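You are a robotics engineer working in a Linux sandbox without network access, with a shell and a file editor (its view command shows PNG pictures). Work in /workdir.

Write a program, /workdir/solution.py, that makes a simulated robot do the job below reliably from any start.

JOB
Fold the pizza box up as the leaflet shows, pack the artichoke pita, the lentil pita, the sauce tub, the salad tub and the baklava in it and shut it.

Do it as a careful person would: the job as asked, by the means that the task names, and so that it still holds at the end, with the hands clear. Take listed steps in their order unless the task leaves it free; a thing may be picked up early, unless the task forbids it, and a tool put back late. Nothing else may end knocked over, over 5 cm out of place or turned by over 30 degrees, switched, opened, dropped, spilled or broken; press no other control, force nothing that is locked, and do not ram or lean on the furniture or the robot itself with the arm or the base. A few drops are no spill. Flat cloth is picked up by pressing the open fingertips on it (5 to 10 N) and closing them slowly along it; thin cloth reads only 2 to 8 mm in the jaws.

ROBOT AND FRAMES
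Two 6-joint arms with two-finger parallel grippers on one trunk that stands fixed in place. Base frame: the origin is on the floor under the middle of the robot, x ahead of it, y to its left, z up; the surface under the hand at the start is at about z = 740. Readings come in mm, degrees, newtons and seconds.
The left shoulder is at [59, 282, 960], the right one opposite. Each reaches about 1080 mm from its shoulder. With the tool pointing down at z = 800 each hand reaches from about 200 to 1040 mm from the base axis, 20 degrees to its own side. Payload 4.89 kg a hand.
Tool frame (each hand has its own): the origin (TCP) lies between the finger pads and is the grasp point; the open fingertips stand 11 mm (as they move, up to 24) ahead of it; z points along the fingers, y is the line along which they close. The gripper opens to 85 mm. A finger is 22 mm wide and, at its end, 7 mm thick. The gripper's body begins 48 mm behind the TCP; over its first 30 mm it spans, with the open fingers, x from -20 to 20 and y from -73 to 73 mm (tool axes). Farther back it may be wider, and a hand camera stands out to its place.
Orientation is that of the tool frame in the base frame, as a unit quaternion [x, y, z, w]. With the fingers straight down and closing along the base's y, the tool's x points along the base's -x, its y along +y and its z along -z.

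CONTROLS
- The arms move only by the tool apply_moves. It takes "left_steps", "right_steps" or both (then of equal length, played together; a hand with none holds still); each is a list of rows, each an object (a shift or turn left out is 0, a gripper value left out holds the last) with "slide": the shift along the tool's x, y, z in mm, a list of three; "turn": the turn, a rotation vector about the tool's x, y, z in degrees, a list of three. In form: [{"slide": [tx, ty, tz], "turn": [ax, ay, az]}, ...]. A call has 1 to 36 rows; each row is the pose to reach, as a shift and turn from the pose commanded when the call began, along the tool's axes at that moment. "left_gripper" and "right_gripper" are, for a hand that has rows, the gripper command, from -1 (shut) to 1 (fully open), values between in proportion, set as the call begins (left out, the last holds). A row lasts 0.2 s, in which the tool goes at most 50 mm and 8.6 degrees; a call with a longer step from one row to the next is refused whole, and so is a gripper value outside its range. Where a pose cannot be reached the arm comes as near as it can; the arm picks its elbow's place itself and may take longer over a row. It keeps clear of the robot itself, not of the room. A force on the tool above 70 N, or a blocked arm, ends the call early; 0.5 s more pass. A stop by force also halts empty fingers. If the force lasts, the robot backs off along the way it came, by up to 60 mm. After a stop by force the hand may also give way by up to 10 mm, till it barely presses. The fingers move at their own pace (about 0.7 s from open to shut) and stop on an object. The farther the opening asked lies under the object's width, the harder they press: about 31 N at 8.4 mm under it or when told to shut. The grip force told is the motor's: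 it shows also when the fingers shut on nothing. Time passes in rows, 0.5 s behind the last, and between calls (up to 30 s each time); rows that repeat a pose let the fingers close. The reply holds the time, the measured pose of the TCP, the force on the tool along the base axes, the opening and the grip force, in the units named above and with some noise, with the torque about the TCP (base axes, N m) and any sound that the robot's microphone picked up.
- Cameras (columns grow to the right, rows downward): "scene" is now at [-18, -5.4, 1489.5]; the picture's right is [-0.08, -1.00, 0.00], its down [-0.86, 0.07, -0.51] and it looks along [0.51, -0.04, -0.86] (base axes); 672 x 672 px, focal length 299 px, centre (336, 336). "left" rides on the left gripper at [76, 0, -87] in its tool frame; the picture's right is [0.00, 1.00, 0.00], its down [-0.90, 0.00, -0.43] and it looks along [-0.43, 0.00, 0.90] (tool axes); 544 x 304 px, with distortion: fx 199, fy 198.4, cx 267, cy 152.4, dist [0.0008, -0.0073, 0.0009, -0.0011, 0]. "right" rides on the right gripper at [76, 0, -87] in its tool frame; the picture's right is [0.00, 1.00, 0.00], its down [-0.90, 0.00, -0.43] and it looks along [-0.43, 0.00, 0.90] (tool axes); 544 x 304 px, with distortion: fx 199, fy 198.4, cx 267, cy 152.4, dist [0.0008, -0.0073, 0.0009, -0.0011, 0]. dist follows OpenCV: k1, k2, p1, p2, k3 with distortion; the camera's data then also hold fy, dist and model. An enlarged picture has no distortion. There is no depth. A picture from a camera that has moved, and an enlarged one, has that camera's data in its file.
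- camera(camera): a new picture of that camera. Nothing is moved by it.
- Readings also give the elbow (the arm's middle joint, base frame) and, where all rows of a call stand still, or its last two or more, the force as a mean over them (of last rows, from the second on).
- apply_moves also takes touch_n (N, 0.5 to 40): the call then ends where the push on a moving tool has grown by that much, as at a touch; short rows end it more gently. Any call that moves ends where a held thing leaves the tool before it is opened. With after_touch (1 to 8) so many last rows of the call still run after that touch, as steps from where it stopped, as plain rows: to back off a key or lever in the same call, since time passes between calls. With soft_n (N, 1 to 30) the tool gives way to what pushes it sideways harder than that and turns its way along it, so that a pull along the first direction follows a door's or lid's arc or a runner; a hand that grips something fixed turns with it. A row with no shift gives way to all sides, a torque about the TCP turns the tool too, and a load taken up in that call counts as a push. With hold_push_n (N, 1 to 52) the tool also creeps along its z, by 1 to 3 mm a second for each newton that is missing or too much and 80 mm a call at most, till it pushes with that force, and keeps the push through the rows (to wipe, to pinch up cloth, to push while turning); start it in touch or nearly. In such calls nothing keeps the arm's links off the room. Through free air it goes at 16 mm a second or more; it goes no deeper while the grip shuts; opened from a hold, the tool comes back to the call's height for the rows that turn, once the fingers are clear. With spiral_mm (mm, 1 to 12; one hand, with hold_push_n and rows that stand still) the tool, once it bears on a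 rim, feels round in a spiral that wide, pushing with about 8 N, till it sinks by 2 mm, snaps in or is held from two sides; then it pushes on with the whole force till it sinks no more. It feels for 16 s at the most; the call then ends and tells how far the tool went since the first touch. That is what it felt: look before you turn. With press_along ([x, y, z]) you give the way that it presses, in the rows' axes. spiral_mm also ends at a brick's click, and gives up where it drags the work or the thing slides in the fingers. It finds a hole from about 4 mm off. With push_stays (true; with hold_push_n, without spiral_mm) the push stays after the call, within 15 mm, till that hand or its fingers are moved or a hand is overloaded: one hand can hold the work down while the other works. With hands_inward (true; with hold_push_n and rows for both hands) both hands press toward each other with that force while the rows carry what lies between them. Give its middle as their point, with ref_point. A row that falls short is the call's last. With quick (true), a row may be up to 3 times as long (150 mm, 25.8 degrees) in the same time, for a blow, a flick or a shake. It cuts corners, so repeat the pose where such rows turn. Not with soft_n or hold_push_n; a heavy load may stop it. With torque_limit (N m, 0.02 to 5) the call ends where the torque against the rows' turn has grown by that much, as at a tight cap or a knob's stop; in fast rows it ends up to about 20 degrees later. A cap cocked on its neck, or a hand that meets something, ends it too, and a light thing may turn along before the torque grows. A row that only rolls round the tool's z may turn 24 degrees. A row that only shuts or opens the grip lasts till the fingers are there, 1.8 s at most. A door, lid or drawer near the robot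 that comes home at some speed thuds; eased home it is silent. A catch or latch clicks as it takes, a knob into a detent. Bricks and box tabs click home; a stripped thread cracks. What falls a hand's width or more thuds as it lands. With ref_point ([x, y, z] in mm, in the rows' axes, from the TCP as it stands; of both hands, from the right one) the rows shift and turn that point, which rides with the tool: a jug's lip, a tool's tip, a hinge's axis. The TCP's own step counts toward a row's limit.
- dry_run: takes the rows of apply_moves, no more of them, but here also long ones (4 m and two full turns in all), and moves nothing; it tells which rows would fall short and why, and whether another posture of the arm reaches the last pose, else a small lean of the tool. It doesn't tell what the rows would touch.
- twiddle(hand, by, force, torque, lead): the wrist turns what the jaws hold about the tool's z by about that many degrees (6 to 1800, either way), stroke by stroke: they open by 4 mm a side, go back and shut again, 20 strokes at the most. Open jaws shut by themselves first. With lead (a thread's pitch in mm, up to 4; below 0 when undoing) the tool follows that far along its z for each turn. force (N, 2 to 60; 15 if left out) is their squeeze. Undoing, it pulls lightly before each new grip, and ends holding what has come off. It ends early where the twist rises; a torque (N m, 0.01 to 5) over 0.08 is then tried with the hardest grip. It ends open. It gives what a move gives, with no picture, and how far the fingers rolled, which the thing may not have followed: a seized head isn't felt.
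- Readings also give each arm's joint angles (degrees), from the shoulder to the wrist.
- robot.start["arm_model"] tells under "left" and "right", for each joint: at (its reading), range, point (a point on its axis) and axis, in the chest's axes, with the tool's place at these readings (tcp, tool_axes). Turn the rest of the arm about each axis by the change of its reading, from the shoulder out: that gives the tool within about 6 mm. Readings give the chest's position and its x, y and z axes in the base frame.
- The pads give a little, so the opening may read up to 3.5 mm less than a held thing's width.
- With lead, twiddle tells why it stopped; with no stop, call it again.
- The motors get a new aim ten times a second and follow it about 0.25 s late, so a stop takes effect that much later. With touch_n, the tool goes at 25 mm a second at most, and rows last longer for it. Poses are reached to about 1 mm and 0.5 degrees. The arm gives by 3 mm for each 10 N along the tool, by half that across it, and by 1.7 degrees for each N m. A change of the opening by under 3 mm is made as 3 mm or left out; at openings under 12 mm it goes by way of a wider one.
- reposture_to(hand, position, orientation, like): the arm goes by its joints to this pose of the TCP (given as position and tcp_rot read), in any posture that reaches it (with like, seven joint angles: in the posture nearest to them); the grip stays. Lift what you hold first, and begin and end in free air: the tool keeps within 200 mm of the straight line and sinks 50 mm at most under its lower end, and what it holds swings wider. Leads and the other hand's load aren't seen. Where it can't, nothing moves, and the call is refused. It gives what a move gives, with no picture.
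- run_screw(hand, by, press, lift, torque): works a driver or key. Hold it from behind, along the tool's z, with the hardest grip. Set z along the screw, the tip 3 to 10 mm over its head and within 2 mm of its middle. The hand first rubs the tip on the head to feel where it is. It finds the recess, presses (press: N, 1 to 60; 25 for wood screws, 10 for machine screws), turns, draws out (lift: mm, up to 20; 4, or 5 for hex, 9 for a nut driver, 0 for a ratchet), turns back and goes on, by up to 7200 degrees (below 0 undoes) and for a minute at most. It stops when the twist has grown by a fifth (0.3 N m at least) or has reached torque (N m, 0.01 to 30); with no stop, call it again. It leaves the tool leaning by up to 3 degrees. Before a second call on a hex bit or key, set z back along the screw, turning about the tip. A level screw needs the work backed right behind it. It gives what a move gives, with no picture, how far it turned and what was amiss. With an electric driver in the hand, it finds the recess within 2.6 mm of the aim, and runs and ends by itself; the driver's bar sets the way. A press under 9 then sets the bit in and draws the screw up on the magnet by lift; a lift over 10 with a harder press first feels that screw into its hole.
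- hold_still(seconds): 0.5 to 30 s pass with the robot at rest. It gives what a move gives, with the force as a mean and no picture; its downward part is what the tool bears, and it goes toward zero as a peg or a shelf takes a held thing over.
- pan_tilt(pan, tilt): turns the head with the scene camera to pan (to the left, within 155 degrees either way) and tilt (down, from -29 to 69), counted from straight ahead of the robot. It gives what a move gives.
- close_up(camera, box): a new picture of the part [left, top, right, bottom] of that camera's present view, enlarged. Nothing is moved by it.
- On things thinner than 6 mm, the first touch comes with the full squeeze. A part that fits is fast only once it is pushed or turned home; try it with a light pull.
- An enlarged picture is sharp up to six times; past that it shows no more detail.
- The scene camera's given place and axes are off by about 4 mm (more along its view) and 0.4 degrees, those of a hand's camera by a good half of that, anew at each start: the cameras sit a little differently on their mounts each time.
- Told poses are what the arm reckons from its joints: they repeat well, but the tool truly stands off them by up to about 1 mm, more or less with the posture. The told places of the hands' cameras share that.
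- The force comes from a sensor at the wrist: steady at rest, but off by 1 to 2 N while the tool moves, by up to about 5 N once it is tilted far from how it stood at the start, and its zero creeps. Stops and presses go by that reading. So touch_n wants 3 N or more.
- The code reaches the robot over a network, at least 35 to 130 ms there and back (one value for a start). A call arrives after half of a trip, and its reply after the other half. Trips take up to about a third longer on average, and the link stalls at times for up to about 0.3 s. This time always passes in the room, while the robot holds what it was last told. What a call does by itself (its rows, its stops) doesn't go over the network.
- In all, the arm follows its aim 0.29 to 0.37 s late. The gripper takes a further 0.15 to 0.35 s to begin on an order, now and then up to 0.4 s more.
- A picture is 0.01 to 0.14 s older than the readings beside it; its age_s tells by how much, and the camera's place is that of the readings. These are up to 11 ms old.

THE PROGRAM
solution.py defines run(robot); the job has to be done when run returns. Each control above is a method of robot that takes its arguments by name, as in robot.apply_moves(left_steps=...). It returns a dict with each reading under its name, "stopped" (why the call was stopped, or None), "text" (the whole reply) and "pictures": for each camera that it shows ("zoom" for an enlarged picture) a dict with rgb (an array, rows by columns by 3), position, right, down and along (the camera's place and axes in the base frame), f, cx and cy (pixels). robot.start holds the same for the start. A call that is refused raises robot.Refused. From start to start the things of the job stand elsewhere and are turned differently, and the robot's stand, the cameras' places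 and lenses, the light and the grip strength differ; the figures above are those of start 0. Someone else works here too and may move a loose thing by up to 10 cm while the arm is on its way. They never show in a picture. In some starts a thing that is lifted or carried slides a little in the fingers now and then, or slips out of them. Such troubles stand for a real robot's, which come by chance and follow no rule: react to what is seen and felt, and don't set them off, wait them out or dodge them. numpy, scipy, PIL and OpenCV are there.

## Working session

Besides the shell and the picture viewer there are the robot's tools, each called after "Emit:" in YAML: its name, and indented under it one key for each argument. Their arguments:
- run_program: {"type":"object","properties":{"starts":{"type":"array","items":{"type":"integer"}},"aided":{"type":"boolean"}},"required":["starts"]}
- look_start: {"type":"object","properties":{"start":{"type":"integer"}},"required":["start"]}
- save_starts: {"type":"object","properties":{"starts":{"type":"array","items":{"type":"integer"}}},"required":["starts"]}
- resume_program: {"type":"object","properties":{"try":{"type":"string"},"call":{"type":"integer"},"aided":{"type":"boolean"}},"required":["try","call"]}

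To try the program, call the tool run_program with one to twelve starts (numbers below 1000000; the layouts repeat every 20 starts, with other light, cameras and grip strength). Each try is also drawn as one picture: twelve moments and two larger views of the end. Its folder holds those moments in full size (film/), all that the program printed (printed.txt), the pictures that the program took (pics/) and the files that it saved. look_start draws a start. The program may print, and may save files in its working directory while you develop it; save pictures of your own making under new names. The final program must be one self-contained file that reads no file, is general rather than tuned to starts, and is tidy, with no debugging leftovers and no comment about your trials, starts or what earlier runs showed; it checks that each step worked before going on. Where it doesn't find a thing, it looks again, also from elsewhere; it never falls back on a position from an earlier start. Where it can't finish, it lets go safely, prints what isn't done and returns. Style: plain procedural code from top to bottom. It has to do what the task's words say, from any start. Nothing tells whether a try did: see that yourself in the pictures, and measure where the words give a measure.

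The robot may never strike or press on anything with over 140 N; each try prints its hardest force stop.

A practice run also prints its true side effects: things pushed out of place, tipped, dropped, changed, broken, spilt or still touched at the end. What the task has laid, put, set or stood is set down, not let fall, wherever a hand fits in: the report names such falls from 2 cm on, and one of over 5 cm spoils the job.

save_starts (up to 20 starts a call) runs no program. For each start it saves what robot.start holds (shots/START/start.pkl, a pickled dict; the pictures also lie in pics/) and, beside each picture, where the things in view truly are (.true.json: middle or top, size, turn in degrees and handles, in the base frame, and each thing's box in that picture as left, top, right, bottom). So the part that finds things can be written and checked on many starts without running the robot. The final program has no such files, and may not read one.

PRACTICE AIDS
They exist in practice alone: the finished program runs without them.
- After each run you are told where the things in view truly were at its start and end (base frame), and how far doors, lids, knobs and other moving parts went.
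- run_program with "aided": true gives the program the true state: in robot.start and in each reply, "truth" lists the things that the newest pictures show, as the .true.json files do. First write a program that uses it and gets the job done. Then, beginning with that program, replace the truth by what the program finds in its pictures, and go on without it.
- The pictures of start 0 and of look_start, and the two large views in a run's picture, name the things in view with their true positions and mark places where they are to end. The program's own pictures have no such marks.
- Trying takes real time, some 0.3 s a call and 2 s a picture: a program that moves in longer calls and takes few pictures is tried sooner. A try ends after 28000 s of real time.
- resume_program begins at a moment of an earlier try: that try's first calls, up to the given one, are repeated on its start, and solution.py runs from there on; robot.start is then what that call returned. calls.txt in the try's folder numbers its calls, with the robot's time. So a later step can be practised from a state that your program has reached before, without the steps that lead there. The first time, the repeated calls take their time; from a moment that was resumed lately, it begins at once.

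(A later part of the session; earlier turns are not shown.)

```bash
cd /workdir && ls && cp -r src keep/src_040 && wc -l src/*
```

```text
__pycache__
b.sh
chk.py
dev.py
edges.json
edges.py
keep
kin.py
lay.py
lg.sh
mk.sh
mock.py
opt.py
opt2.py
pics
places.json
runs
shots
solution.py
src
start0
  137 src/base.py
  127 src/dbg.py
   84 src/e1.py
  320 src/fold.py
   36 src/model.py
   96 src/pack.py
  800 total
```

```bash
cd /workdir && cat src/base.py src/model.py src/dbg.py src/e1.py
```

```text
import re
import numpy as np
import cv2
from scipy.spatial.transform import Rotation as Rot

HANDS = ('left', 'right')
TABLE = 740.0
S = {}


def unit(v):
    v = np.asarray(v, float)
    return v / np.linalg.norm(v)


def rot(axis, deg):
    return Rot.from_rotvec(unit(axis) * np.radians(deg)).as_matrix()


def note(reply):
    S['last'] = {**S.get('last', {}), **reply}
    return reply


def measured(hand):
    r = S['last']
    return np.array(r[hand + '_position'], float), Rot.from_quat(r[hand + '_tcp_rot']).as_matrix()


def force(hand):
    return np.array(S['last'][hand + '_ft_force'], float)


def between(a, b, t):
    turn = Rot.from_matrix(a[1].T @ b[1]).as_rotvec()
    return a[0] + (b[0] - a[0]) * t, a[1] @ Rot.from_rotvec(turn * t).as_matrix()


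def gap(a, b):
    return np.linalg.norm(b[0] - a[0]), np.degrees(Rot.from_matrix(a[1].T @ b[1]).magnitude())


def play(paths, grips=None, step=45.0, restarts=4, **options):
    """Moves the hands together through their lists of TCP poses."""
    grips = grips or {}
    count = max(len(p) for p in paths.values())
    paths = {h: [S['aim'][h]] + list(p) + [p[-1]] * (count - len(p)) for h, p in paths.items()}
    rows = {h: [] for h in paths}
    for k in range(count):
        gaps = [gap(p[k], p[k + 1]) for p in paths.values()]
        n = max(1, int(np.ceil(max(max(d / step, a / 8.0) for d, a in gaps) - 1e-6)))
        for h, p in paths.items():
            rows[h] += [between(p[k], p[k + 1], (i + 1) / n) for i in range(n)]
    first, total = 0, len(next(iter(rows.values())))
    while first < total:
        args = dict(options)
        for h in rows:
            p0, r0 = S['aim'][h]
            args[h + '_steps'] = [{'slide': (r0.T @ (p - p0)).tolist(),
                                   'turn': Rot.from_matrix(r0.T @ r).as_rotvec(degrees=True).tolist()}
                                  for p, r in rows[h][first:first + 36]]
            if h in grips:
                args[h + '_gripper'] = float(np.clip(grips[h] / 42.5 - 1, -1, 1))
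        reply = note(S['robot'].apply_moves(**args))
        for h in rows:
            S['aim'][h] = rows[h][first:first + 36][-1]
            astray = np.linalg.norm(force(h)) < 3 and gap(S['aim'][h], measured(h))[0] > 2.5
            if reply['stopped'] or 'hold_push_n' in options or astray:
                S['aim'][h] = measured(h)
        if reply['stopped']:
            if 'left the tool' in reply['stopped'] and restarts and not S.get('carrying'):
                done = first + int(re.search(r'in row (\d+)', reply['text']).group(1)) - 1
                return play({h: rows[h][done:] for h in rows}, grips, step, restarts - 1, **options)
            break
        first += 36
    return reply


def begin(robot):
    S['robot'] = robot
    note(robot.start)
    S['aim'] = {h: measured(h) for h in HANDS}


UP = np.array([0.0, 0.0, 1.0])
DOWN = np.diag([-1.0, 1.0, -1.0])
SIDE = {'left': 1, 'right': -1}
OTHER = {'left': 'right', 'right': 'left'}


def finger_length(width):
    return 24 - 57.15 * (1 - np.sqrt(1 - ((width / 2 - 6.5) / 57.15) ** 2))


def attitude(yaw, lean=(0, 0)):
    """The tool pointing down, turned by yaw, its upper end leaning toward x and y."""
    return Rot.from_rotvec([-lean[1], lean[0], 0], degrees=True).as_matrix() @ rot(UP, yaw) @ DOWN


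def heading(hand, p):
    d = p[:2] - [60, 420 * SIDE[hand]]
    return np.degrees(np.arctan2(d[1], d[0]) + SIDE[hand] * np.arcsin(min(1, 137.5 / np.linalg.norm(d))))


def split(hand, pose):
    """Yaw and lean of a pose, the yaw within half a turn of the arm's heading."""
    p, r = pose
    up = -r[:, 2]
    lean = up[:2] / max(np.linalg.norm(up[:2]), 1e-9) * np.degrees(np.arccos(np.clip(up[2], -1, 1)))
    flat = (attitude(0, lean) @ DOWN).T @ r @ DOWN
    ahead = heading(hand, p + 242 * up)
    return ahead + (np.degrees(np.arctan2(flat[1, 0], flat[0, 0])) - ahead + 180) % 360 - 180, lean


def swing(hand, a, b, parts=4):
    """Poses from a to b that turn the way which the wrist allows."""
    (ya, la), (yb, lb) = split(hand, a), split(hand, b)
    return [(a[0] + (b[0] - a[0]) * t, attitude(ya + (yb - ya) * t, la + (lb - la) * t))
            for t in np.arange(1, parts + 1) / parts]


def shifted(pose, by):
    return pose[0] + by, pose[1]


def raised(pose, height):
    p, r = pose
    return np.array([p[0], p[1], max(p[2], TABLE + height)]), r


def travel(goals, grips=None, height=100):
    """Takes the hands up, over and down to their goals."""
    paths = {}
    for hand, goal in goals.items():
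        up = raised(S['aim'][hand], height)
        paths[hand] = [up] + swing(hand, up, raised(goal, height)) + [goal]
    return play(paths, grips)


def blank_panels():
    """name: (parent, the way it points from its crease, the crease's distance, outline), all in the flat blank."""
    def both(*half):
        return list(half) + [(-x, y) for x, y in half[::-1]]

    panels = {'base': (None, (0, 1), 0, both((101.5, -106.5), (101.5, 106.5))),
              'front wall': ('base', (0, -1), 106.5, both((101.5, -106.5), (101.5, -160))),
              'wall top': ('front wall', (0, -1), 160, both((98.5, -160), (98.5, -166))),
              'inner wall': ('wall top', (0, -1), 166, both((98.5, -166), (98.5, -217.5), (75, -217.5), (75, -220.5), (41, -220.5), (41, -217.5))),
              'back wall': ('base', (0, 1), 106.5, both((101.5, 106.5), (101.5, 160))),
              'lid': ('back wall', (0, 1), 160, both((97, 160), (97, 362))),
              'lid flap': ('lid', (0, 1), 362, both((92, 362), (81, 406)))}
    for s, name in FLANKS.items():
        panels[name + ' side'] = 'base', (s, 0), 101.5, [(s * x, y) for x, y in [(101.5, -103.5), (154.5, -103.5), (154.5, 103.5), (101.5, 103.5)]]
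        panels[name + ' wing'] = 'lid', (s, 0), 97, [(s * x, y) for x, y in [(97, 165), (142, 214), (142, 338), (97, 355)]]
        for e, end in ENDS.items():
            panels[f'{name} {end} ear'] = name + ' side', (0, e), 103.5, [(s * x, e * y) for x, y in [(104.5, 103.5), (152.5, 103.5), (152.5, 163), (104.5, 163)]]
    return panels


FLANKS = {1: 'far', -1: 'near'}
ENDS = {-1: 'front', 1: 'back'}
PANELS = blank_panels()


def box_faces(folds):
    """The upper and lower outline of each panel in the box's frame, with the creases at these angles."""
    frames, faces = {None: (np.array([0, 0, 1.5]), np.eye(3))}, []
    for name, (parent, way, crease, outline) in PANELS.items():
        (p, r), way = frames[parent], np.array([*way, 0.0])
        turn = rot(np.cross(way, UP), folds.get(name, 0))
        p, r = frames[name] = p + r @ (way - turn @ way) * crease, r @ turn
        faces += [p + np.array([(x, y, z) for x, y in outline]) @ r.T for z in (1.5, -1.5)]
    return faces


import re
np.set_printoptions(precision=1, suppress=True, linewidth=200)


def truth(r=None):
    t = (r or S['last']).get('truth')
    return {x['name']: x for x in (t['things'] if isinstance(t, dict) else t)} if t else {}


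def angles(r=None):
    t = truth(r)
    s = ' '.join('%s=%.0f' % (''.join(w[0] for w in k.split()[2:]), v['now']) for k, v in sorted(t.items()) if 'now' in v and abs(v['now']) > 1.5)
    b = t.get('pizza box')
    return s + (' box %d,%d,%d y%d t%d' % (*b['centre'], b['yaw'], b['tilt']) if b else '')


def log(*a):
    if S.get('mock'):
        return
    with open('log.txt', 'a') as f:
        print(*a, file=f)


def show(tag, *hands):
    r = S['last']
    c, B = S.get('frame', (np.zeros(3), np.eye(3)))
    snd = [l for l in r['text'].split('\n') if 'sound' in l or 'heard' in l]
    log(tag, 't%.0f' % r['time_s'], *['%s%s F%s w%.0f/%.0f' % (h[0], B.T @ (measured(h)[0] - c), B.T @ force(h), r[h + '_grip_width'], r[h + '_gripper_force']) for h in hands],
          (r['stopped'] or '')[:70], *snd, angles())


def snap(p, size=112, cam='scene'):
    c = S['robot'].camera(camera='scene')['pictures']['scene']
    d = np.asarray(p) - c['position']
    u = c['cx'] + c['f'] * (d @ c['right']) / (d @ c['along'])
    v = c['cy'] + c['f'] * (d @ c['down']) / (d @ c['along'])
    return S['robot'].close_up(camera=cam, box=[int(u - size / 2), int(v - size / 2), int(u + size / 2), int(v + size / 2)])


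def robot_snap():
    for c in ('left', 'right'):
        S['robot'].camera(camera=c)


def true_frame():
    b = truth().get('pizza box')
    if b and not S.get('mock') and b['tilt'] <= 3:
        S['box'] = np.array([b['centre'][0], b['centre'][1], 740.0]), rot(UP, b['yaw'])
    S['frame'] = S['box']


class Counted:
    def __init__(self, robot):
        self.r = robot
        self.n = 0

    def __getattr__(self, k):
        v = getattr(self.r, k)
        if not callable(v) or k == 'Refused':
            return v

        def f(**a):
            self.n += 1
            r = v(**a)
            extra = [l for l in r['text'].split('\n') if not re.match(r'(time_s|stops so far|left joints allow|right joints allow|left_|right_|chest |head pan|Picture|picture|$)', l)]
            if extra and k not in ('camera', 'close_up') and 'as much as was asked' not in extra[0]:
                log('  #%d' % self.n, ' | '.join(extra)[:400])
            return r
        return f


def staged(robot, stages, resume=None):
    import pickle
    mock = type(robot).__name__ == 'Mock'
    S.clear()
    begin(Counted(robot))
    S['folds'] = {}
    if mock:
        b = truth()['pizza box']
        S['box'] = np.array([b['centre'][0], b['centre'][1], 740.0]), rot(UP, b['yaw'])
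        S['mock'] = True
    elif resume:
        st = pickle.load(open('/workdir/runs/%s/state_%d.pkl' % resume[:2], 'rb'))
        S['robot'].n = resume[1]
        S.update(st)
        S['layout'] = int(resume[0].split('start')[1]) % 20
        stages = stages[[n for n, _ in stages].index(resume[2]):]
    for name, fn in stages:
        if mock:
            robot.tag = name
        if 'box' not in S:
            true_frame()
        log('==', name, 'from call', S['robot'].n)
        try:
            fn()
        except Exception as e:
            if mock:
                raise
            import traceback
            log('EXC', traceback.format_exc()[-600:])
            return
        if not mock:
            pickle.dump({k: v for k, v in S.items() if k not in ('robot', 'last')}, open('state_%d.pkl' % S['robot'].n, 'wb'))
    log('== end at call', S['robot'].n)


def start_truth():
    import json
    return {t['name']: t for t in json.load(open('/workdir/shots/%d/pics/000_scene.true.json' % S['layout']))['things']}


def layout():
    import json
    if 'layout' not in S:
        b = truth()['pizza box']['centre']
        for i in range(20):
            for t in json.load(open('/workdir/shots/%d/pics/000_scene.true.json' % i))['things']:
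                if t['name'] == 'pizza box' and np.linalg.norm(np.subtract(t['centre'], b)) < 3:
                    S['layout'] = i
    return json.load(open('/workdir/edges.json'))[str(S['layout'])]


def true_drag():
    c, B = S['box']
    drag([layout()['front'] + 24 + 154.5 * B[0, 0] - c[0], 25, 0])


def look(*names):
    layout()
    travel({h: lookout(h) for h in HANDS})
    for h in HANDS:
        note(S['robot'].camera(camera=h))
        keep_truth()
    true_frame()
    log('look', angles())


def keep_truth():
    if not S.get('mock'):
        import json
        json.dump({'truth': truth(), 'box': [S['box'][0].tolist(), box_yaw()]}, open('truth_%d.json' % S['robot'].n, 'w'))
        for k, v in truth().items():
            if k in FOODS:
                S.setdefault('known', {})[k] = v
            if k == 'pizza box lid flap':
                S['folds']['lid flap'] = v['now']


def glance(hand, name):
    note(S['robot'].camera(camera=hand))
    keep_truth()
    log('glance', name, angles() if name not in FOODS else truth().get(name))


def true_place(phase):
    import json
    S['front'] = layout()['front']
    places = json.load(open('/workdir/places.json'))[str(S['layout'])]
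    S['foot'] = 2 * places[0][0] - S['front'] + 34
    goal = places[phase] if phase else [S['foot'] - 210, places[0][1]]
    for _ in range(3):
        slide_box(goal)
        look()
        if np.abs(S['box'][0][:2] - goal).max() < 8 and abs(box_yaw()) < 3:
            break


def true_near_wing():
    hand_over('left', 45, 250, 9, 16)
    let_up('right')
    fold_wing(-1)


def known(name):
    t = S.setdefault('known', {}).get(name) or start_truth()[name]
    return np.array(t['centre']), t['yaw'] + (56 if name == 'baklava' else 90)


def true_pack():
    for name in FOODS:
        for _ in range(6):
            hover(name, *known(name))
            before = known(name)
            glance('right', name)
            if np.linalg.norm(known(name)[0] - before[0]) > 4:
                log('MOVED', name, before, known(name))
                continue
            if pick(name, *known(name)) and put(name):
                break
            travel({'right': lookout('right')})
            glance('right', name)
        glance('right', name)


def seq(*fns):
    return lambda: [f() for f in fns]


STAGES = [('look', look), ('place', lambda: true_place(0)),
          ('far', seq(lambda: fold_side(1), look)), ('near', seq(lambda: fold_side(-1), look)),
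          ('ear1', lambda: fold_ear(1, -1)), ('ear2', seq(lambda: fold_ear(-1, -1), look)),
          ('front', crease_wall_top), ('raise', raise_front), ('tuck', seq(lambda: any(roll_inner_wall(p) for p in (111.5, 114, 116)), tuck, look)), ('carry', lambda: true_place(1)),
          ('ear3', lambda: fold_ear(1, 1)), ('ear4', seq(lambda: fold_ear(-1, 1), look)),
          ('back', raise_back), ('lay', lay_lid_back), ('wing1', lambda: fold_wing(1)), ('room', lambda: shove(min(470, S['foot'] - 125))), ('flap', lid_flap), ('wing2', true_near_wing), ('stand', seq(stand_lid, look)),
          ('pack', seq(true_pack, look)), ('shut', seq(shut_lid, look))]


def run(robot):
    staged(robot, STAGES, None)
```

```bash
cd /workdir && cat src/fold.py src/pack.py; cat lg.sh b.sh; ls runs | tail -30
```

```text
def on_box(x, y, z):
    return S['box'][0] + S['box'][1] @ [x, y, z]


def box_yaw():
    return np.degrees(np.arctan2(S['box'][1][1, 0], S['box'][1][0, 0]))


def box_pose(point, yaw, lean=(0, 0), spot=(0, 0, 0)):
    """The TCP pose that puts a spot of the tool at a point of the box's frame."""
    r = S['box'][1] @ attitude(yaw, lean)
    return on_box(*point) - r @ np.array(spot, float), r


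def hold_pose(hand, x, y, z=9, lean=25):
    """The shut hand, leaning away from the other one, with its lowest edge at a point of the box's frame."""
    return box_pose((x, y, z), -90 * SIDE[hand], (np.clip(x / 3.5, -8, 20), lean * SIDE[hand]), (11, 0, finger_length(0)))


def flank(hand, y, z, lean=-3, x=0):
    """The shut hand with the inner corner of its tip at y from the box's middle, toward its own side."""
    own = SIDE[hand]
    return box_pose((x, own * y, z), -90 * own, (0, own * lean), (-11, 0, finger_length(0)))


def outer(y, z, lean, width):
    """The open right hand with its outer fingertip at y before the box's middle."""
    return box_pose((0, -y, z), 0, (0, -lean), (0, -width / 2, finger_length(width)))


def lookout(hand):
    return box_pose((0, 200, 230), 0, (15, 0)) if hand == 'left' else box_pose((-70, -130, 230), 0, (0, -12))


def arc(centre, radius, angles):
    return [(centre + radius * np.cos(a), radius * np.sin(a)) for a in np.radians(angles)]


def press_down(hand, newtons, brace=(0, 0, 0)):
    pose = S['aim'][hand]
    play({hand: [pose] * 3 + [shifted(pose, S['box'][1] @ brace)] * 2},
         hold_push_n=newtons, press_along=(pose[1].T @ -UP).tolist(), push_stays=True)
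    S['holder'] = hand, measured(hand)[0]


def follow_holder():
    """The box slides with the hand that holds it down."""
    hand, before = S['holder']
    now = measured(hand)[0]
    S['box'] = S['box'][0] + (now - before) * [1, 1, 0], S['box'][1]
    S['holder'] = hand, now


def let_up(*hands):
    play({hand: [shifted(S['aim'][hand], UP * 45)] for hand in hands})
    S['aim'].update({hand: measured(hand) for hand in hands})


def slide_box(centre):
    """Two fingertips press on base and lid and slide the box there, square to the table. They slip a little, so they aim beyond."""
    spots = {'left': (50, 320), 'right': (-15, -50)}
    start, place = S['box'], np.array([*centre, TABLE])
    goal = place + np.clip((place - start[0]) * 0.3, -6, 6), rot(UP, -0.4 * box_yaw())
    travel({hand: hold_pose(hand, *spots[hand]) for hand in HANDS}, dict.fromkeys(HANDS, 0))
    paths = {hand: [] for hand in HANDS}
    for t in (0, 0, 0, 0.25, 0.5, 0.75, 1, 1):
        S['box'] = between(start, goal, t)
        S['box'][0][1] = max(S['box'][0][1], between(start, goal, min(1, 2 * t))[0][1])
        for hand in HANDS:
            paths[hand].append(hold_pose(hand, *spots[hand], -4))
    play(paths, step=15)
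    show('slid', *HANDS)
    let_up(*HANDS)
    S['box'] = place, np.eye(3)


def shove(to):
    """The hand that holds the box down slides it away from the robot, for room at its near edge."""
    hand, by = S['holder'][0], to - S['box'][0][0]
    if by > 4:
        press_down(hand, 16)
        pose = S['aim'][hand]
        play({hand: [shifted(pose, [by + 2, 0, 0])] * 2 + [shifted(pose, [by, 0, 0])]}, step=9,
             hold_push_n=16, press_along=(pose[1].T @ -UP).tolist(), push_stays=True)
        follow_holder()
        show('shoved', hand)
        press_down(hand, 45)


def pry(hand, tip, crease, length, outward, newtons=20):
    """Presses a finger against the edge of a flat panel and lifts the edge by friction. The hand starts beside that edge."""
    edge, outward, idle = crease + length, S['box'][1] @ outward, force(hand)
    for wanted in (newtons, newtons + 4, newtons + 8):
        overlap = wanted / 2
        play({hand: [tip(edge + 8, -1)] + [tip(edge - x, -1.5) for x in (-2, overlap / 2, overlap, overlap)]})
        for _ in range(3):
            show('edge %.1f' % overlap, hand)
            missing = wanted - (force(hand) - idle) @ outward
            if -6 < missing < 2:
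                break
            overlap += missing / 3
            play({hand: [tip(edge - overlap, -1.5)] * 2})
        play({hand: [tip(crease + length * np.cos(a) - overlap * np.cos(a / 2), length * np.sin(a) - overlap * np.sin(a / 2) * (a > 0.3))
                     for a in np.radians([3, 7, 12, 17, 24, 32, 41, 50, 58])]})
        show('pried %s' % idle, hand)
        lifted = np.linalg.norm(force(hand) - idle) > 2.5
        follow_holder()
        play({hand: [tip(*p) for p in arc(crease, length + 9, [50, 30, 15])]})
        if lifted:
            return


def side_tip(s, y):
    """Poses of the outer finger of the half open hand that works at the far (1) or the near (-1) edge."""
    spot = (11, 15, finger_length(30))
    return lambda x, z: box_pose((s * x, y + s * 11, z), -90 * s, (8 * s, 24 * s), spot)


def fold_over(s, y, crease, length, low):
    """Folds a side or a wing right over, so that it springs back to upright."""
    hand, tip, k = WORKER[s], side_tip(s, y), length / 53
    pry(hand, tip, crease, length, [s, 0, 0])
    over = [(48.5, 5), (36.5, 8), (26.5, 20), (17.5, 32), (4.5, 40), (-9.5, 41), (-21.5, 37),
            (-31.5, 29), (-38.5, 20), (-41.5, 12)] + [(-41.5, low)] * 8
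    play({hand: [tip(crease + length + 8, 6)] + [tip(crease + k * x, k * z) for x, z in over]})
    show('flat', hand, OTHER[hand])
    play({hand: [tip(crease + k * x, k * z) for x, z in [(-37.5, 21), (-26.5, 35), (-9.5, 45), (8.5, 48), (13.5, 80)]]})


def fold_side(s):
    hand, holder = WORKER[s], WORKER[-s]
    travel({hand: side_tip(s, 0)(163, 6), holder: hold_pose(holder, -45 * s, 0, lean=25 if s > 0 else 16)}, {hand: 30, holder: 0})
    press_down(holder, 45, (0 if s > 0 else -5, 0, 0))
    fold_over(s, 0, 101.5, 53, 7)
    if s > 0:
        shove(min(max(400, S['front'] + 182), S['foot'] - 175))
    let_up(holder)


def fold_ear(s, end):
    """Sweeps an ear round and pinches it on its side wall. True if both cards were between the pads."""
    hand, width = 'left' if s == end == 1 else 'right', 50
    holder, own = OTHER[hand], SIDE[hand]
    spot = {(1, -1): (20, 40), (-1, -1): (45, 20), (1, 1): (-40, -20), (-1, 1): (70, 230, 9, 5)}[s, end]

    def inner(u, v, z=33, gap=width):
        point = (s * (101.5 - u + gap / 2), end * (v + (104 if end == own else 113)), z)
        return box_pose(point, -90 * own, (0, own * 22), (0, 0, finger_length(width)))

    travel({hand: inner(-46, 27, gap=0), holder: hold_pose(holder, *spot)}, dict.fromkeys(HANDS, 0))
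    press_down(holder, 45)
    play({hand: [inner(-25, 31, gap=0), inner(-10, 36, gap=0)]})
    play({hand: [inner(15, 36)] * 3 + [inner(30, 26), inner(38, 12), inner(38, -5), inner(34, -18), inner(28, -26)]}, {hand: width})
    play({hand: [inner(28, -26)]}, {hand: 4})
    show('squeezed', hand)
    pinched = S['last'][hand + '_grip_width']
    play({hand: [inner(28, -26)] * 2 + [inner(35, -15), inner(38, 0), inner(32, 14), inner(30, 16, 65)]}, {hand: width})
    let_up(holder)
    return 6 < pinched < 14


def crease_wall_top():
    """Lifts the inner wall and irons the crease behind it, which must lead when the wall is rolled over."""
    hand, holder = 'right', 'left'

    def tip(*p):
        return flank(hand, *p)

    def round_crease(*steps):
        return [tip(160 + r * np.cos(np.radians(a)), 1.5 + r * np.sin(np.radians(a)), lean) for r, a, lean in steps]

    travel({hand: tip(226, 6), holder: hold_pose(holder, 0, -126, lean=28)}, dict.fromkeys(HANDS, 0), 80)
    press_down(holder, 50)
    pry(hand, tip, 163, 54.5, [0, -1, 0], 17)
    play({hand: [tip(*p) for p in [(224, 14, 15), (218, 14, 36), (195, 14, 36), (184, 14, 36)] + [(176, 14, 36)] * 3]
          + round_crease((20.5, 50, 36), (21.5, 63, 36), (22.5, 76, 36), (23.5, 90, 36), (24.5, 103, 32), (25.5, 114, 28), (25.5, 114, 28))})
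    show('iron', hand, holder)
    play({hand: [tip(165, 22, 26), tip(180, 14, 20)]})
    follow_holder()
    let_up(holder)
    travel({holder: hold_pose(holder, 0, 30)}, None, 80)
    press_down(holder, 48)
    play({hand: [tip(174, 14, 30)] + round_crease((16, 66, 30), (17, 97, 28), (19, 123, 22), (21.5, 141, 14), (22.5, 152, 8), (22.5, 160, 2), (22.5, 160, 2))})
    show('iron', hand, holder)
    play({hand: [tip(145, 16, 10), tip(160, 20, 14), tip(182, 18, 10), tip(190, 70, 10)]})


def raise_front():
    """Lifts the front wall by the standing inner wall."""
    hand = 'right'

    def pinch(angle, z=30):
        (y, height), = arc(106.5, 53.5, [angle])
        return box_pose((0, -y - 3, height + z), 0, (0, angle / 5 - 3), (0, 0, finger_length(0)))

    travel({hand: pinch(0)}, {hand: 50})
    play({hand: [pinch(0)] * 2}, {hand: 0})
    show('pinched', hand)
    play({hand: [pinch(a) for a in (8, 18, 30, 42, 54, 66, 78, 78)]})
    show('upright', hand)
    follow_holder()
    play({hand: [pinch(60), pinch(45)]})
    play({hand: [pinch(42)] * 3 + [pinch(42, 70)]}, {hand: 60})
    show('rest', hand)


def roll_inner_wall(pad):
    """Straddles the front wall and closes the hand as it turns, so that the inner finger follows the inner wall down. False at a jam."""
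    hand = 'right'
    play({hand: [outer(200, 70, 20, 36), outer(178, 42, 45, 36)]})
    play({hand: [outer(175, 42, 45, 36)] * 3 + [outer(y, 42, 45, 36) for y in (150, 130, 118, pad)]}, {hand: 36})
    show('again', hand)
    for z, lean, width in [(42, 45, 44), (37, 32, 41), (34, 20, 36), (32, 8, 30)]:
        play({hand: [outer(pad, z, lean, width)] * 2}, {hand: width})
        show('roll', hand)
        if force(hand)[2] > 15:
            play({hand: [outer(pad, 42, 45, 44), outer(150, 42, 45, 44), outer(178, 45, 45, 44)]}, {hand: 44})
            return False
    play({hand: [outer(pad - 1, z, 0, 30) for z in (22, 14, 6)]})
    show('down', hand)
    return True


def tuck():
    """Squeezes the doubled wall and pulls till its tabs are in their slots."""
    hand, holder = 'right', 'left'
    play({hand: [outer(109, 6, 0, 30)] * 3}, {hand: 0})
    for y in range(110, 123, 4):
        play({hand: [outer(y - 2, 5.5, 0, 16)] * 2 + [outer(y, 6.5, 0, 16)] * 2})
        show('pull', hand, holder)
        if S['last'][hand + '_grip_width'] < 12:
            break
    pose = outer(108, 6, 0, 9)
    play({hand: [pose] * 2})
    play({hand: [pose] * 4 + [shifted(pose, UP * 65)]}, {hand: 30})
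    show('open', hand)
    let_up(holder)


def lid_arc(radius, angles):
    return [flank('left', y, z, 36 - max(0, a - 70) / 2) for a, (y, z) in zip(angles, arc(106.5, radius, angles))]


def flap_tip(y, z, lean=-3):
    return flank('left', y, z, lean, -20)


def raise_back():
    """Turns up the lid's edge to get a finger under it, and stands the back wall up."""
    hand, holder = 'left', 'right'
    travel({hand: flap_tip(415, 6), holder: hold_pose(holder, -45, 228)}, dict.fromkeys(HANDS, 0))
    press_down(holder, 45)
    pry(hand, flap_tip, 362, 44, [0, 1, 0], 18)
    play({hand: [flap_tip(*p) for p in [(415, 13.5, 15), (410, 13.5, 32), (396, 13.5, 32)]]})
    show('under', hand)
    let_up(holder)
    travel({holder: hold_pose(holder, 0, -10)})
    press_down(holder, 25)
    play({hand: lid_arc(288, [4, 12]) + lid_arc(278, range(23, 101, 11))})
    show('up', hand)
    play({hand: lid_arc(278, range(89, 40, -12)) + [flank(hand, 335, 215, 30), flank(hand, 330, 290, 10)]})
    glance(hand, 'back wall')


def hand_over(hand, *spot):
    """This hand takes over holding the box down."""
    follow_holder()
    travel({hand: hold_pose(hand, *spot)}, {hand: 0}, 120)
    press_down(hand, 45, (-5, 0, 0) if hand == 'left' else (0, 0, 0))


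def lay_lid_back():
    hand, angles = 'left', range(72, 0, -10)
    play({hand: [hold_pose(hand, 45, 200, 290, -10), hold_pose(hand, 45, 150, 170, -25)]
          + [hold_pose(hand, 45, y, z + 5, 22 - 0.65 * a) for a, (y, z) in zip(angles, arc(106.5, 134.5, angles))]})
    press_down(hand, 15)
    let_up('right')
    hand_over('right', -45, 228)
    let_up(hand)


def fold_wing(s):
    y = 223 if s > 0 else 242
    travel({WORKER[s]: side_tip(s, y)(150, 6)}, {WORKER[s]: 30}, 90)
    fold_over(s, y, 97, 45, 5.5)
    glance(WORKER[s], FLANKS[s] + ' wing')


def lid_flap():
    """Folds the flap only a little past square: its spring is what keeps the lid shut."""
    hand = 'left'
    travel({hand: flap_tip(418, 13, 15)}, {hand: 0}, 90)
    play({hand: [flap_tip(*p) for p in [(410, 13, 30), (398, 13, 30), (388, 15, 30), (376, 26, 26), (362, 31, 20), (350, 29, 15), (350, 29, 15)]]})
    show('flap', hand)
    play({hand: [flap_tip(375, 29, 20), flap_tip(405, 20, 30), flap_tip(425, 70, 10)]})
    glance(hand, 'lid flap')


def behind_lid():
    """The left hand's way from above the open lid to its edge."""
    return [flank('left', 400, 240, 0), flank('left', 420, 140, 10), flank('left', 405, 30, 30), flank('left', 380, 16, 34)]


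def stand_lid():
    hand, holder = 'left', 'right'
    follow_holder()
    travel({holder: hold_pose(holder, 0, -10)}, {holder: 0}, 120)
    press_down(holder, 25)
    play({hand: [hold_pose(hand, 45, y, z + 3, 16) for y, z in arc(106.5, 123.5, [3, 10, 20, 30, 45, 60])]})
    S['aim'][hand] = measured(hand)
    glance(hand, 'back wall')
    play({hand: [hold_pose(hand, 0, 300, 220, 0)] + behind_lid() + lid_arc(235, range(4, 104, 11))})
    show('up', hand)
    play({hand: lid_arc(235, range(89, 10, -12)) + behind_lid()[2::-1]})
    let_up(holder)


WORKER = {1: 'left', -1: 'right'}


FOODS = {
    'baklava': dict(width=38, height=24, place=(50, 0), closing=56),
    'sauce tub': dict(width=53, height=28, place=(42, 59), closing=0),
    'salad tub': dict(width=53, height=28, place=(42, -57), closing=0),
    'artichoke pita': dict(width=54, height=26, place=(-37, 41), closing=90),
    'lentil pita': dict(width=54, height=26, place=(-37, -39), closing=90)}


def near_turn(angle, to):
    return to + (angle - to + 90) % 180 - 90


def grasp_pose(name, centre, closing):
    """The pose that takes a food. Beyond the reach of an upright hand it leans toward its arm, mostly about the line of closing."""
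    out = centre[:2] - [60, -420]
    lean = -unit(out) * np.clip((np.linalg.norm(out) - 905) / 3.2, 0, 30)
    line = rot(UP, closing)[:2, 0]
    if abs(lean @ line) > 9:
        across = lean - line * (lean @ line)
        lean = line * np.clip(lean @ line, -9, 9) + unit(across) * min(30, (lean @ lean - 9 * abs(lean @ line)) / np.linalg.norm(across))
    r, width = attitude(near_turn(closing - 90, 45), lean), FOODS[name]['width']
    low = 11 * abs(r[2, 0]) + width / 2 * abs(r[2, 1])
    tip = np.array([*centre[:2] - lean / 5, centre[2] - FOODS[name]['height'] / 2 + max(4, 2 + low)])
    return tip - r[:, 2] * finger_length(width), r


def hover(name, centre, closing):
    travel({'right': shifted(grasp_pose(name, centre, closing), UP * 60)}, {'right': 85}, 100)


def pick(name, centre, closing):
    hand, width = 'right', FOODS[name]['width']
    pose = grasp_pose(name, centre, closing)
    play({hand: [shifted(pose, UP * 45), pose]})
    play({hand: [pose] * 3}, {hand: width + 5})
    play({hand: [pose] * 3}, {hand: width - 3.5})
    show('grip', hand)
    out = centre - [60, -420, centre[2]]
    if np.linalg.norm(out) > 920:
        nearer = shifted(pose, unit(out) * 890 - out)
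        play({hand: [nearer]}, step=20)
        play({hand: [nearer] * 3 + [shifted(nearer, UP * 68)]}, {hand: 85})
        return False
    S['carrying'] = True
    play({hand: [shifted(pose, UP * 68)]})
    show('lifted', hand)
    S['carrying'] = not S['last']['stopped'] and S['last']['right_gripper_force'] > 1
    return S['carrying']


def put(name):
    hand, food = 'right', FOODS[name]
    width = food['width']
    pose = box_pose((*food['place'], 7 + finger_length(width)), near_turn(food['closing'] - 90, 45))
    travel({hand: shifted(pose, UP * 8)}, None, 92)
    show('over', hand)
    S['carrying'] = False
    if S['last']['stopped'] or S['last']['right_gripper_force'] < 1:
        return False
    play({hand: [shifted(pose, -UP * 2)]}, touch_n=3)
    play({hand: [S['aim'][hand]] * 3 + [shifted(S['aim'][hand], UP * 90)]}, {hand: width + 8})
    return True


def shut_lid():
    hand, helper = 'right', 'left'

    def on_lid(along, angle, lean=30):
        a = np.radians(angle)
        return flank(helper, 106.5 - along * np.cos(a) + 2 * np.sin(a), 54.5 + along * np.sin(a) + 2 * np.cos(a), lean)

    def corner(y, angle, lean=12, width=70):
        """One fingertip on the lid, open by angle, and the other at y before the flap."""
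        b = np.radians(lean)
        z = 56 + (106.5 - y - width * np.cos(b)) * np.tan(np.radians(angle)) - width * np.sin(b)
        return outer(-y, z, lean, width)

    play({helper: behind_lid()}, {helper: 0})
    travel({hand: flank(hand, 100, 62, 30)}, {hand: 0}, 100)
    press_down(hand, 8)
    play({helper: lid_arc(235, range(4, 93, 11)) + [on_lid(s, a) for s, a in [(170, 80), (155, 68), (140, 56), (125, 44), (112, 34), (105, 26)]]})
    show('lowered', hand, helper)
    play({hand: [flank(hand, 135, 80, 30), flank(hand, 150, 160, 20), shifted(corner(-135, 26), UP * 50)]})
    play({hand: [shifted(corner(-135, 26), UP * 50)] * 3 + [corner(-128, 26), corner(-126, 21)]}, {hand: 70})
    show('caught', hand, helper)
    play({helper: [shifted(S['aim'][helper], UP * 15), flank(helper, 135, 100, 15), flank(helper, 125, 38, 10), flank(helper, 108, 38, 10)]})
    show('stop', hand, helper)
    for y, angle in [(-115, 18), (-103, 16), (-91, 15), (-93, 9)]:
        play({hand: [corner(y, angle)] * 2})
        show('bend', hand, helper)
    play({hand: [corner(-105, 7, 8), corner(-120, 5, 5), corner(-122, 2, 3), corner(-122, -0.5, 3), corner(-122, -0.5, 3)]})
    show('shut', hand, helper)
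    play({hand: [shifted(S['aim'][hand], UP * 100)], helper: [flank(helper, 140, 50, 10), flank(helper, 160, 150, 10)]})
    show('free', hand, helper)
#!/bin/bash
# lg.sh rundir from-stage to-stage
cd /workdir; sed -E 's/\[ +/[/g; s/ +/ /g; s/; the commanded pose is now the measured one//; s/ \(the readings are from after the stop\)//' runs/$1/log.txt | sed -n "/== ${2:-look} /,/== ${3:-end} /p" | sed -E "${4:-}" | cut -c1-220
#!/bin/bash
cd /workdir; ./mk.sh src/base.py src/model.py src/fold.py src/pack.py src/dbg.py src/e1.py
026_start13
027_start13
028_start13
029_start13
030_start13
031_start13
032_start13
033_start13
034_start13
035_start13
036_start13
037_start23
037_start27
037_start29
037_start46
037_start57
037_start72
038_start23
038_start29
038_start57
038_start72
039_start23
039_start29
039_start57
039_start72
040_start27
040_start29
040_start46
040_start57
040_start72
```

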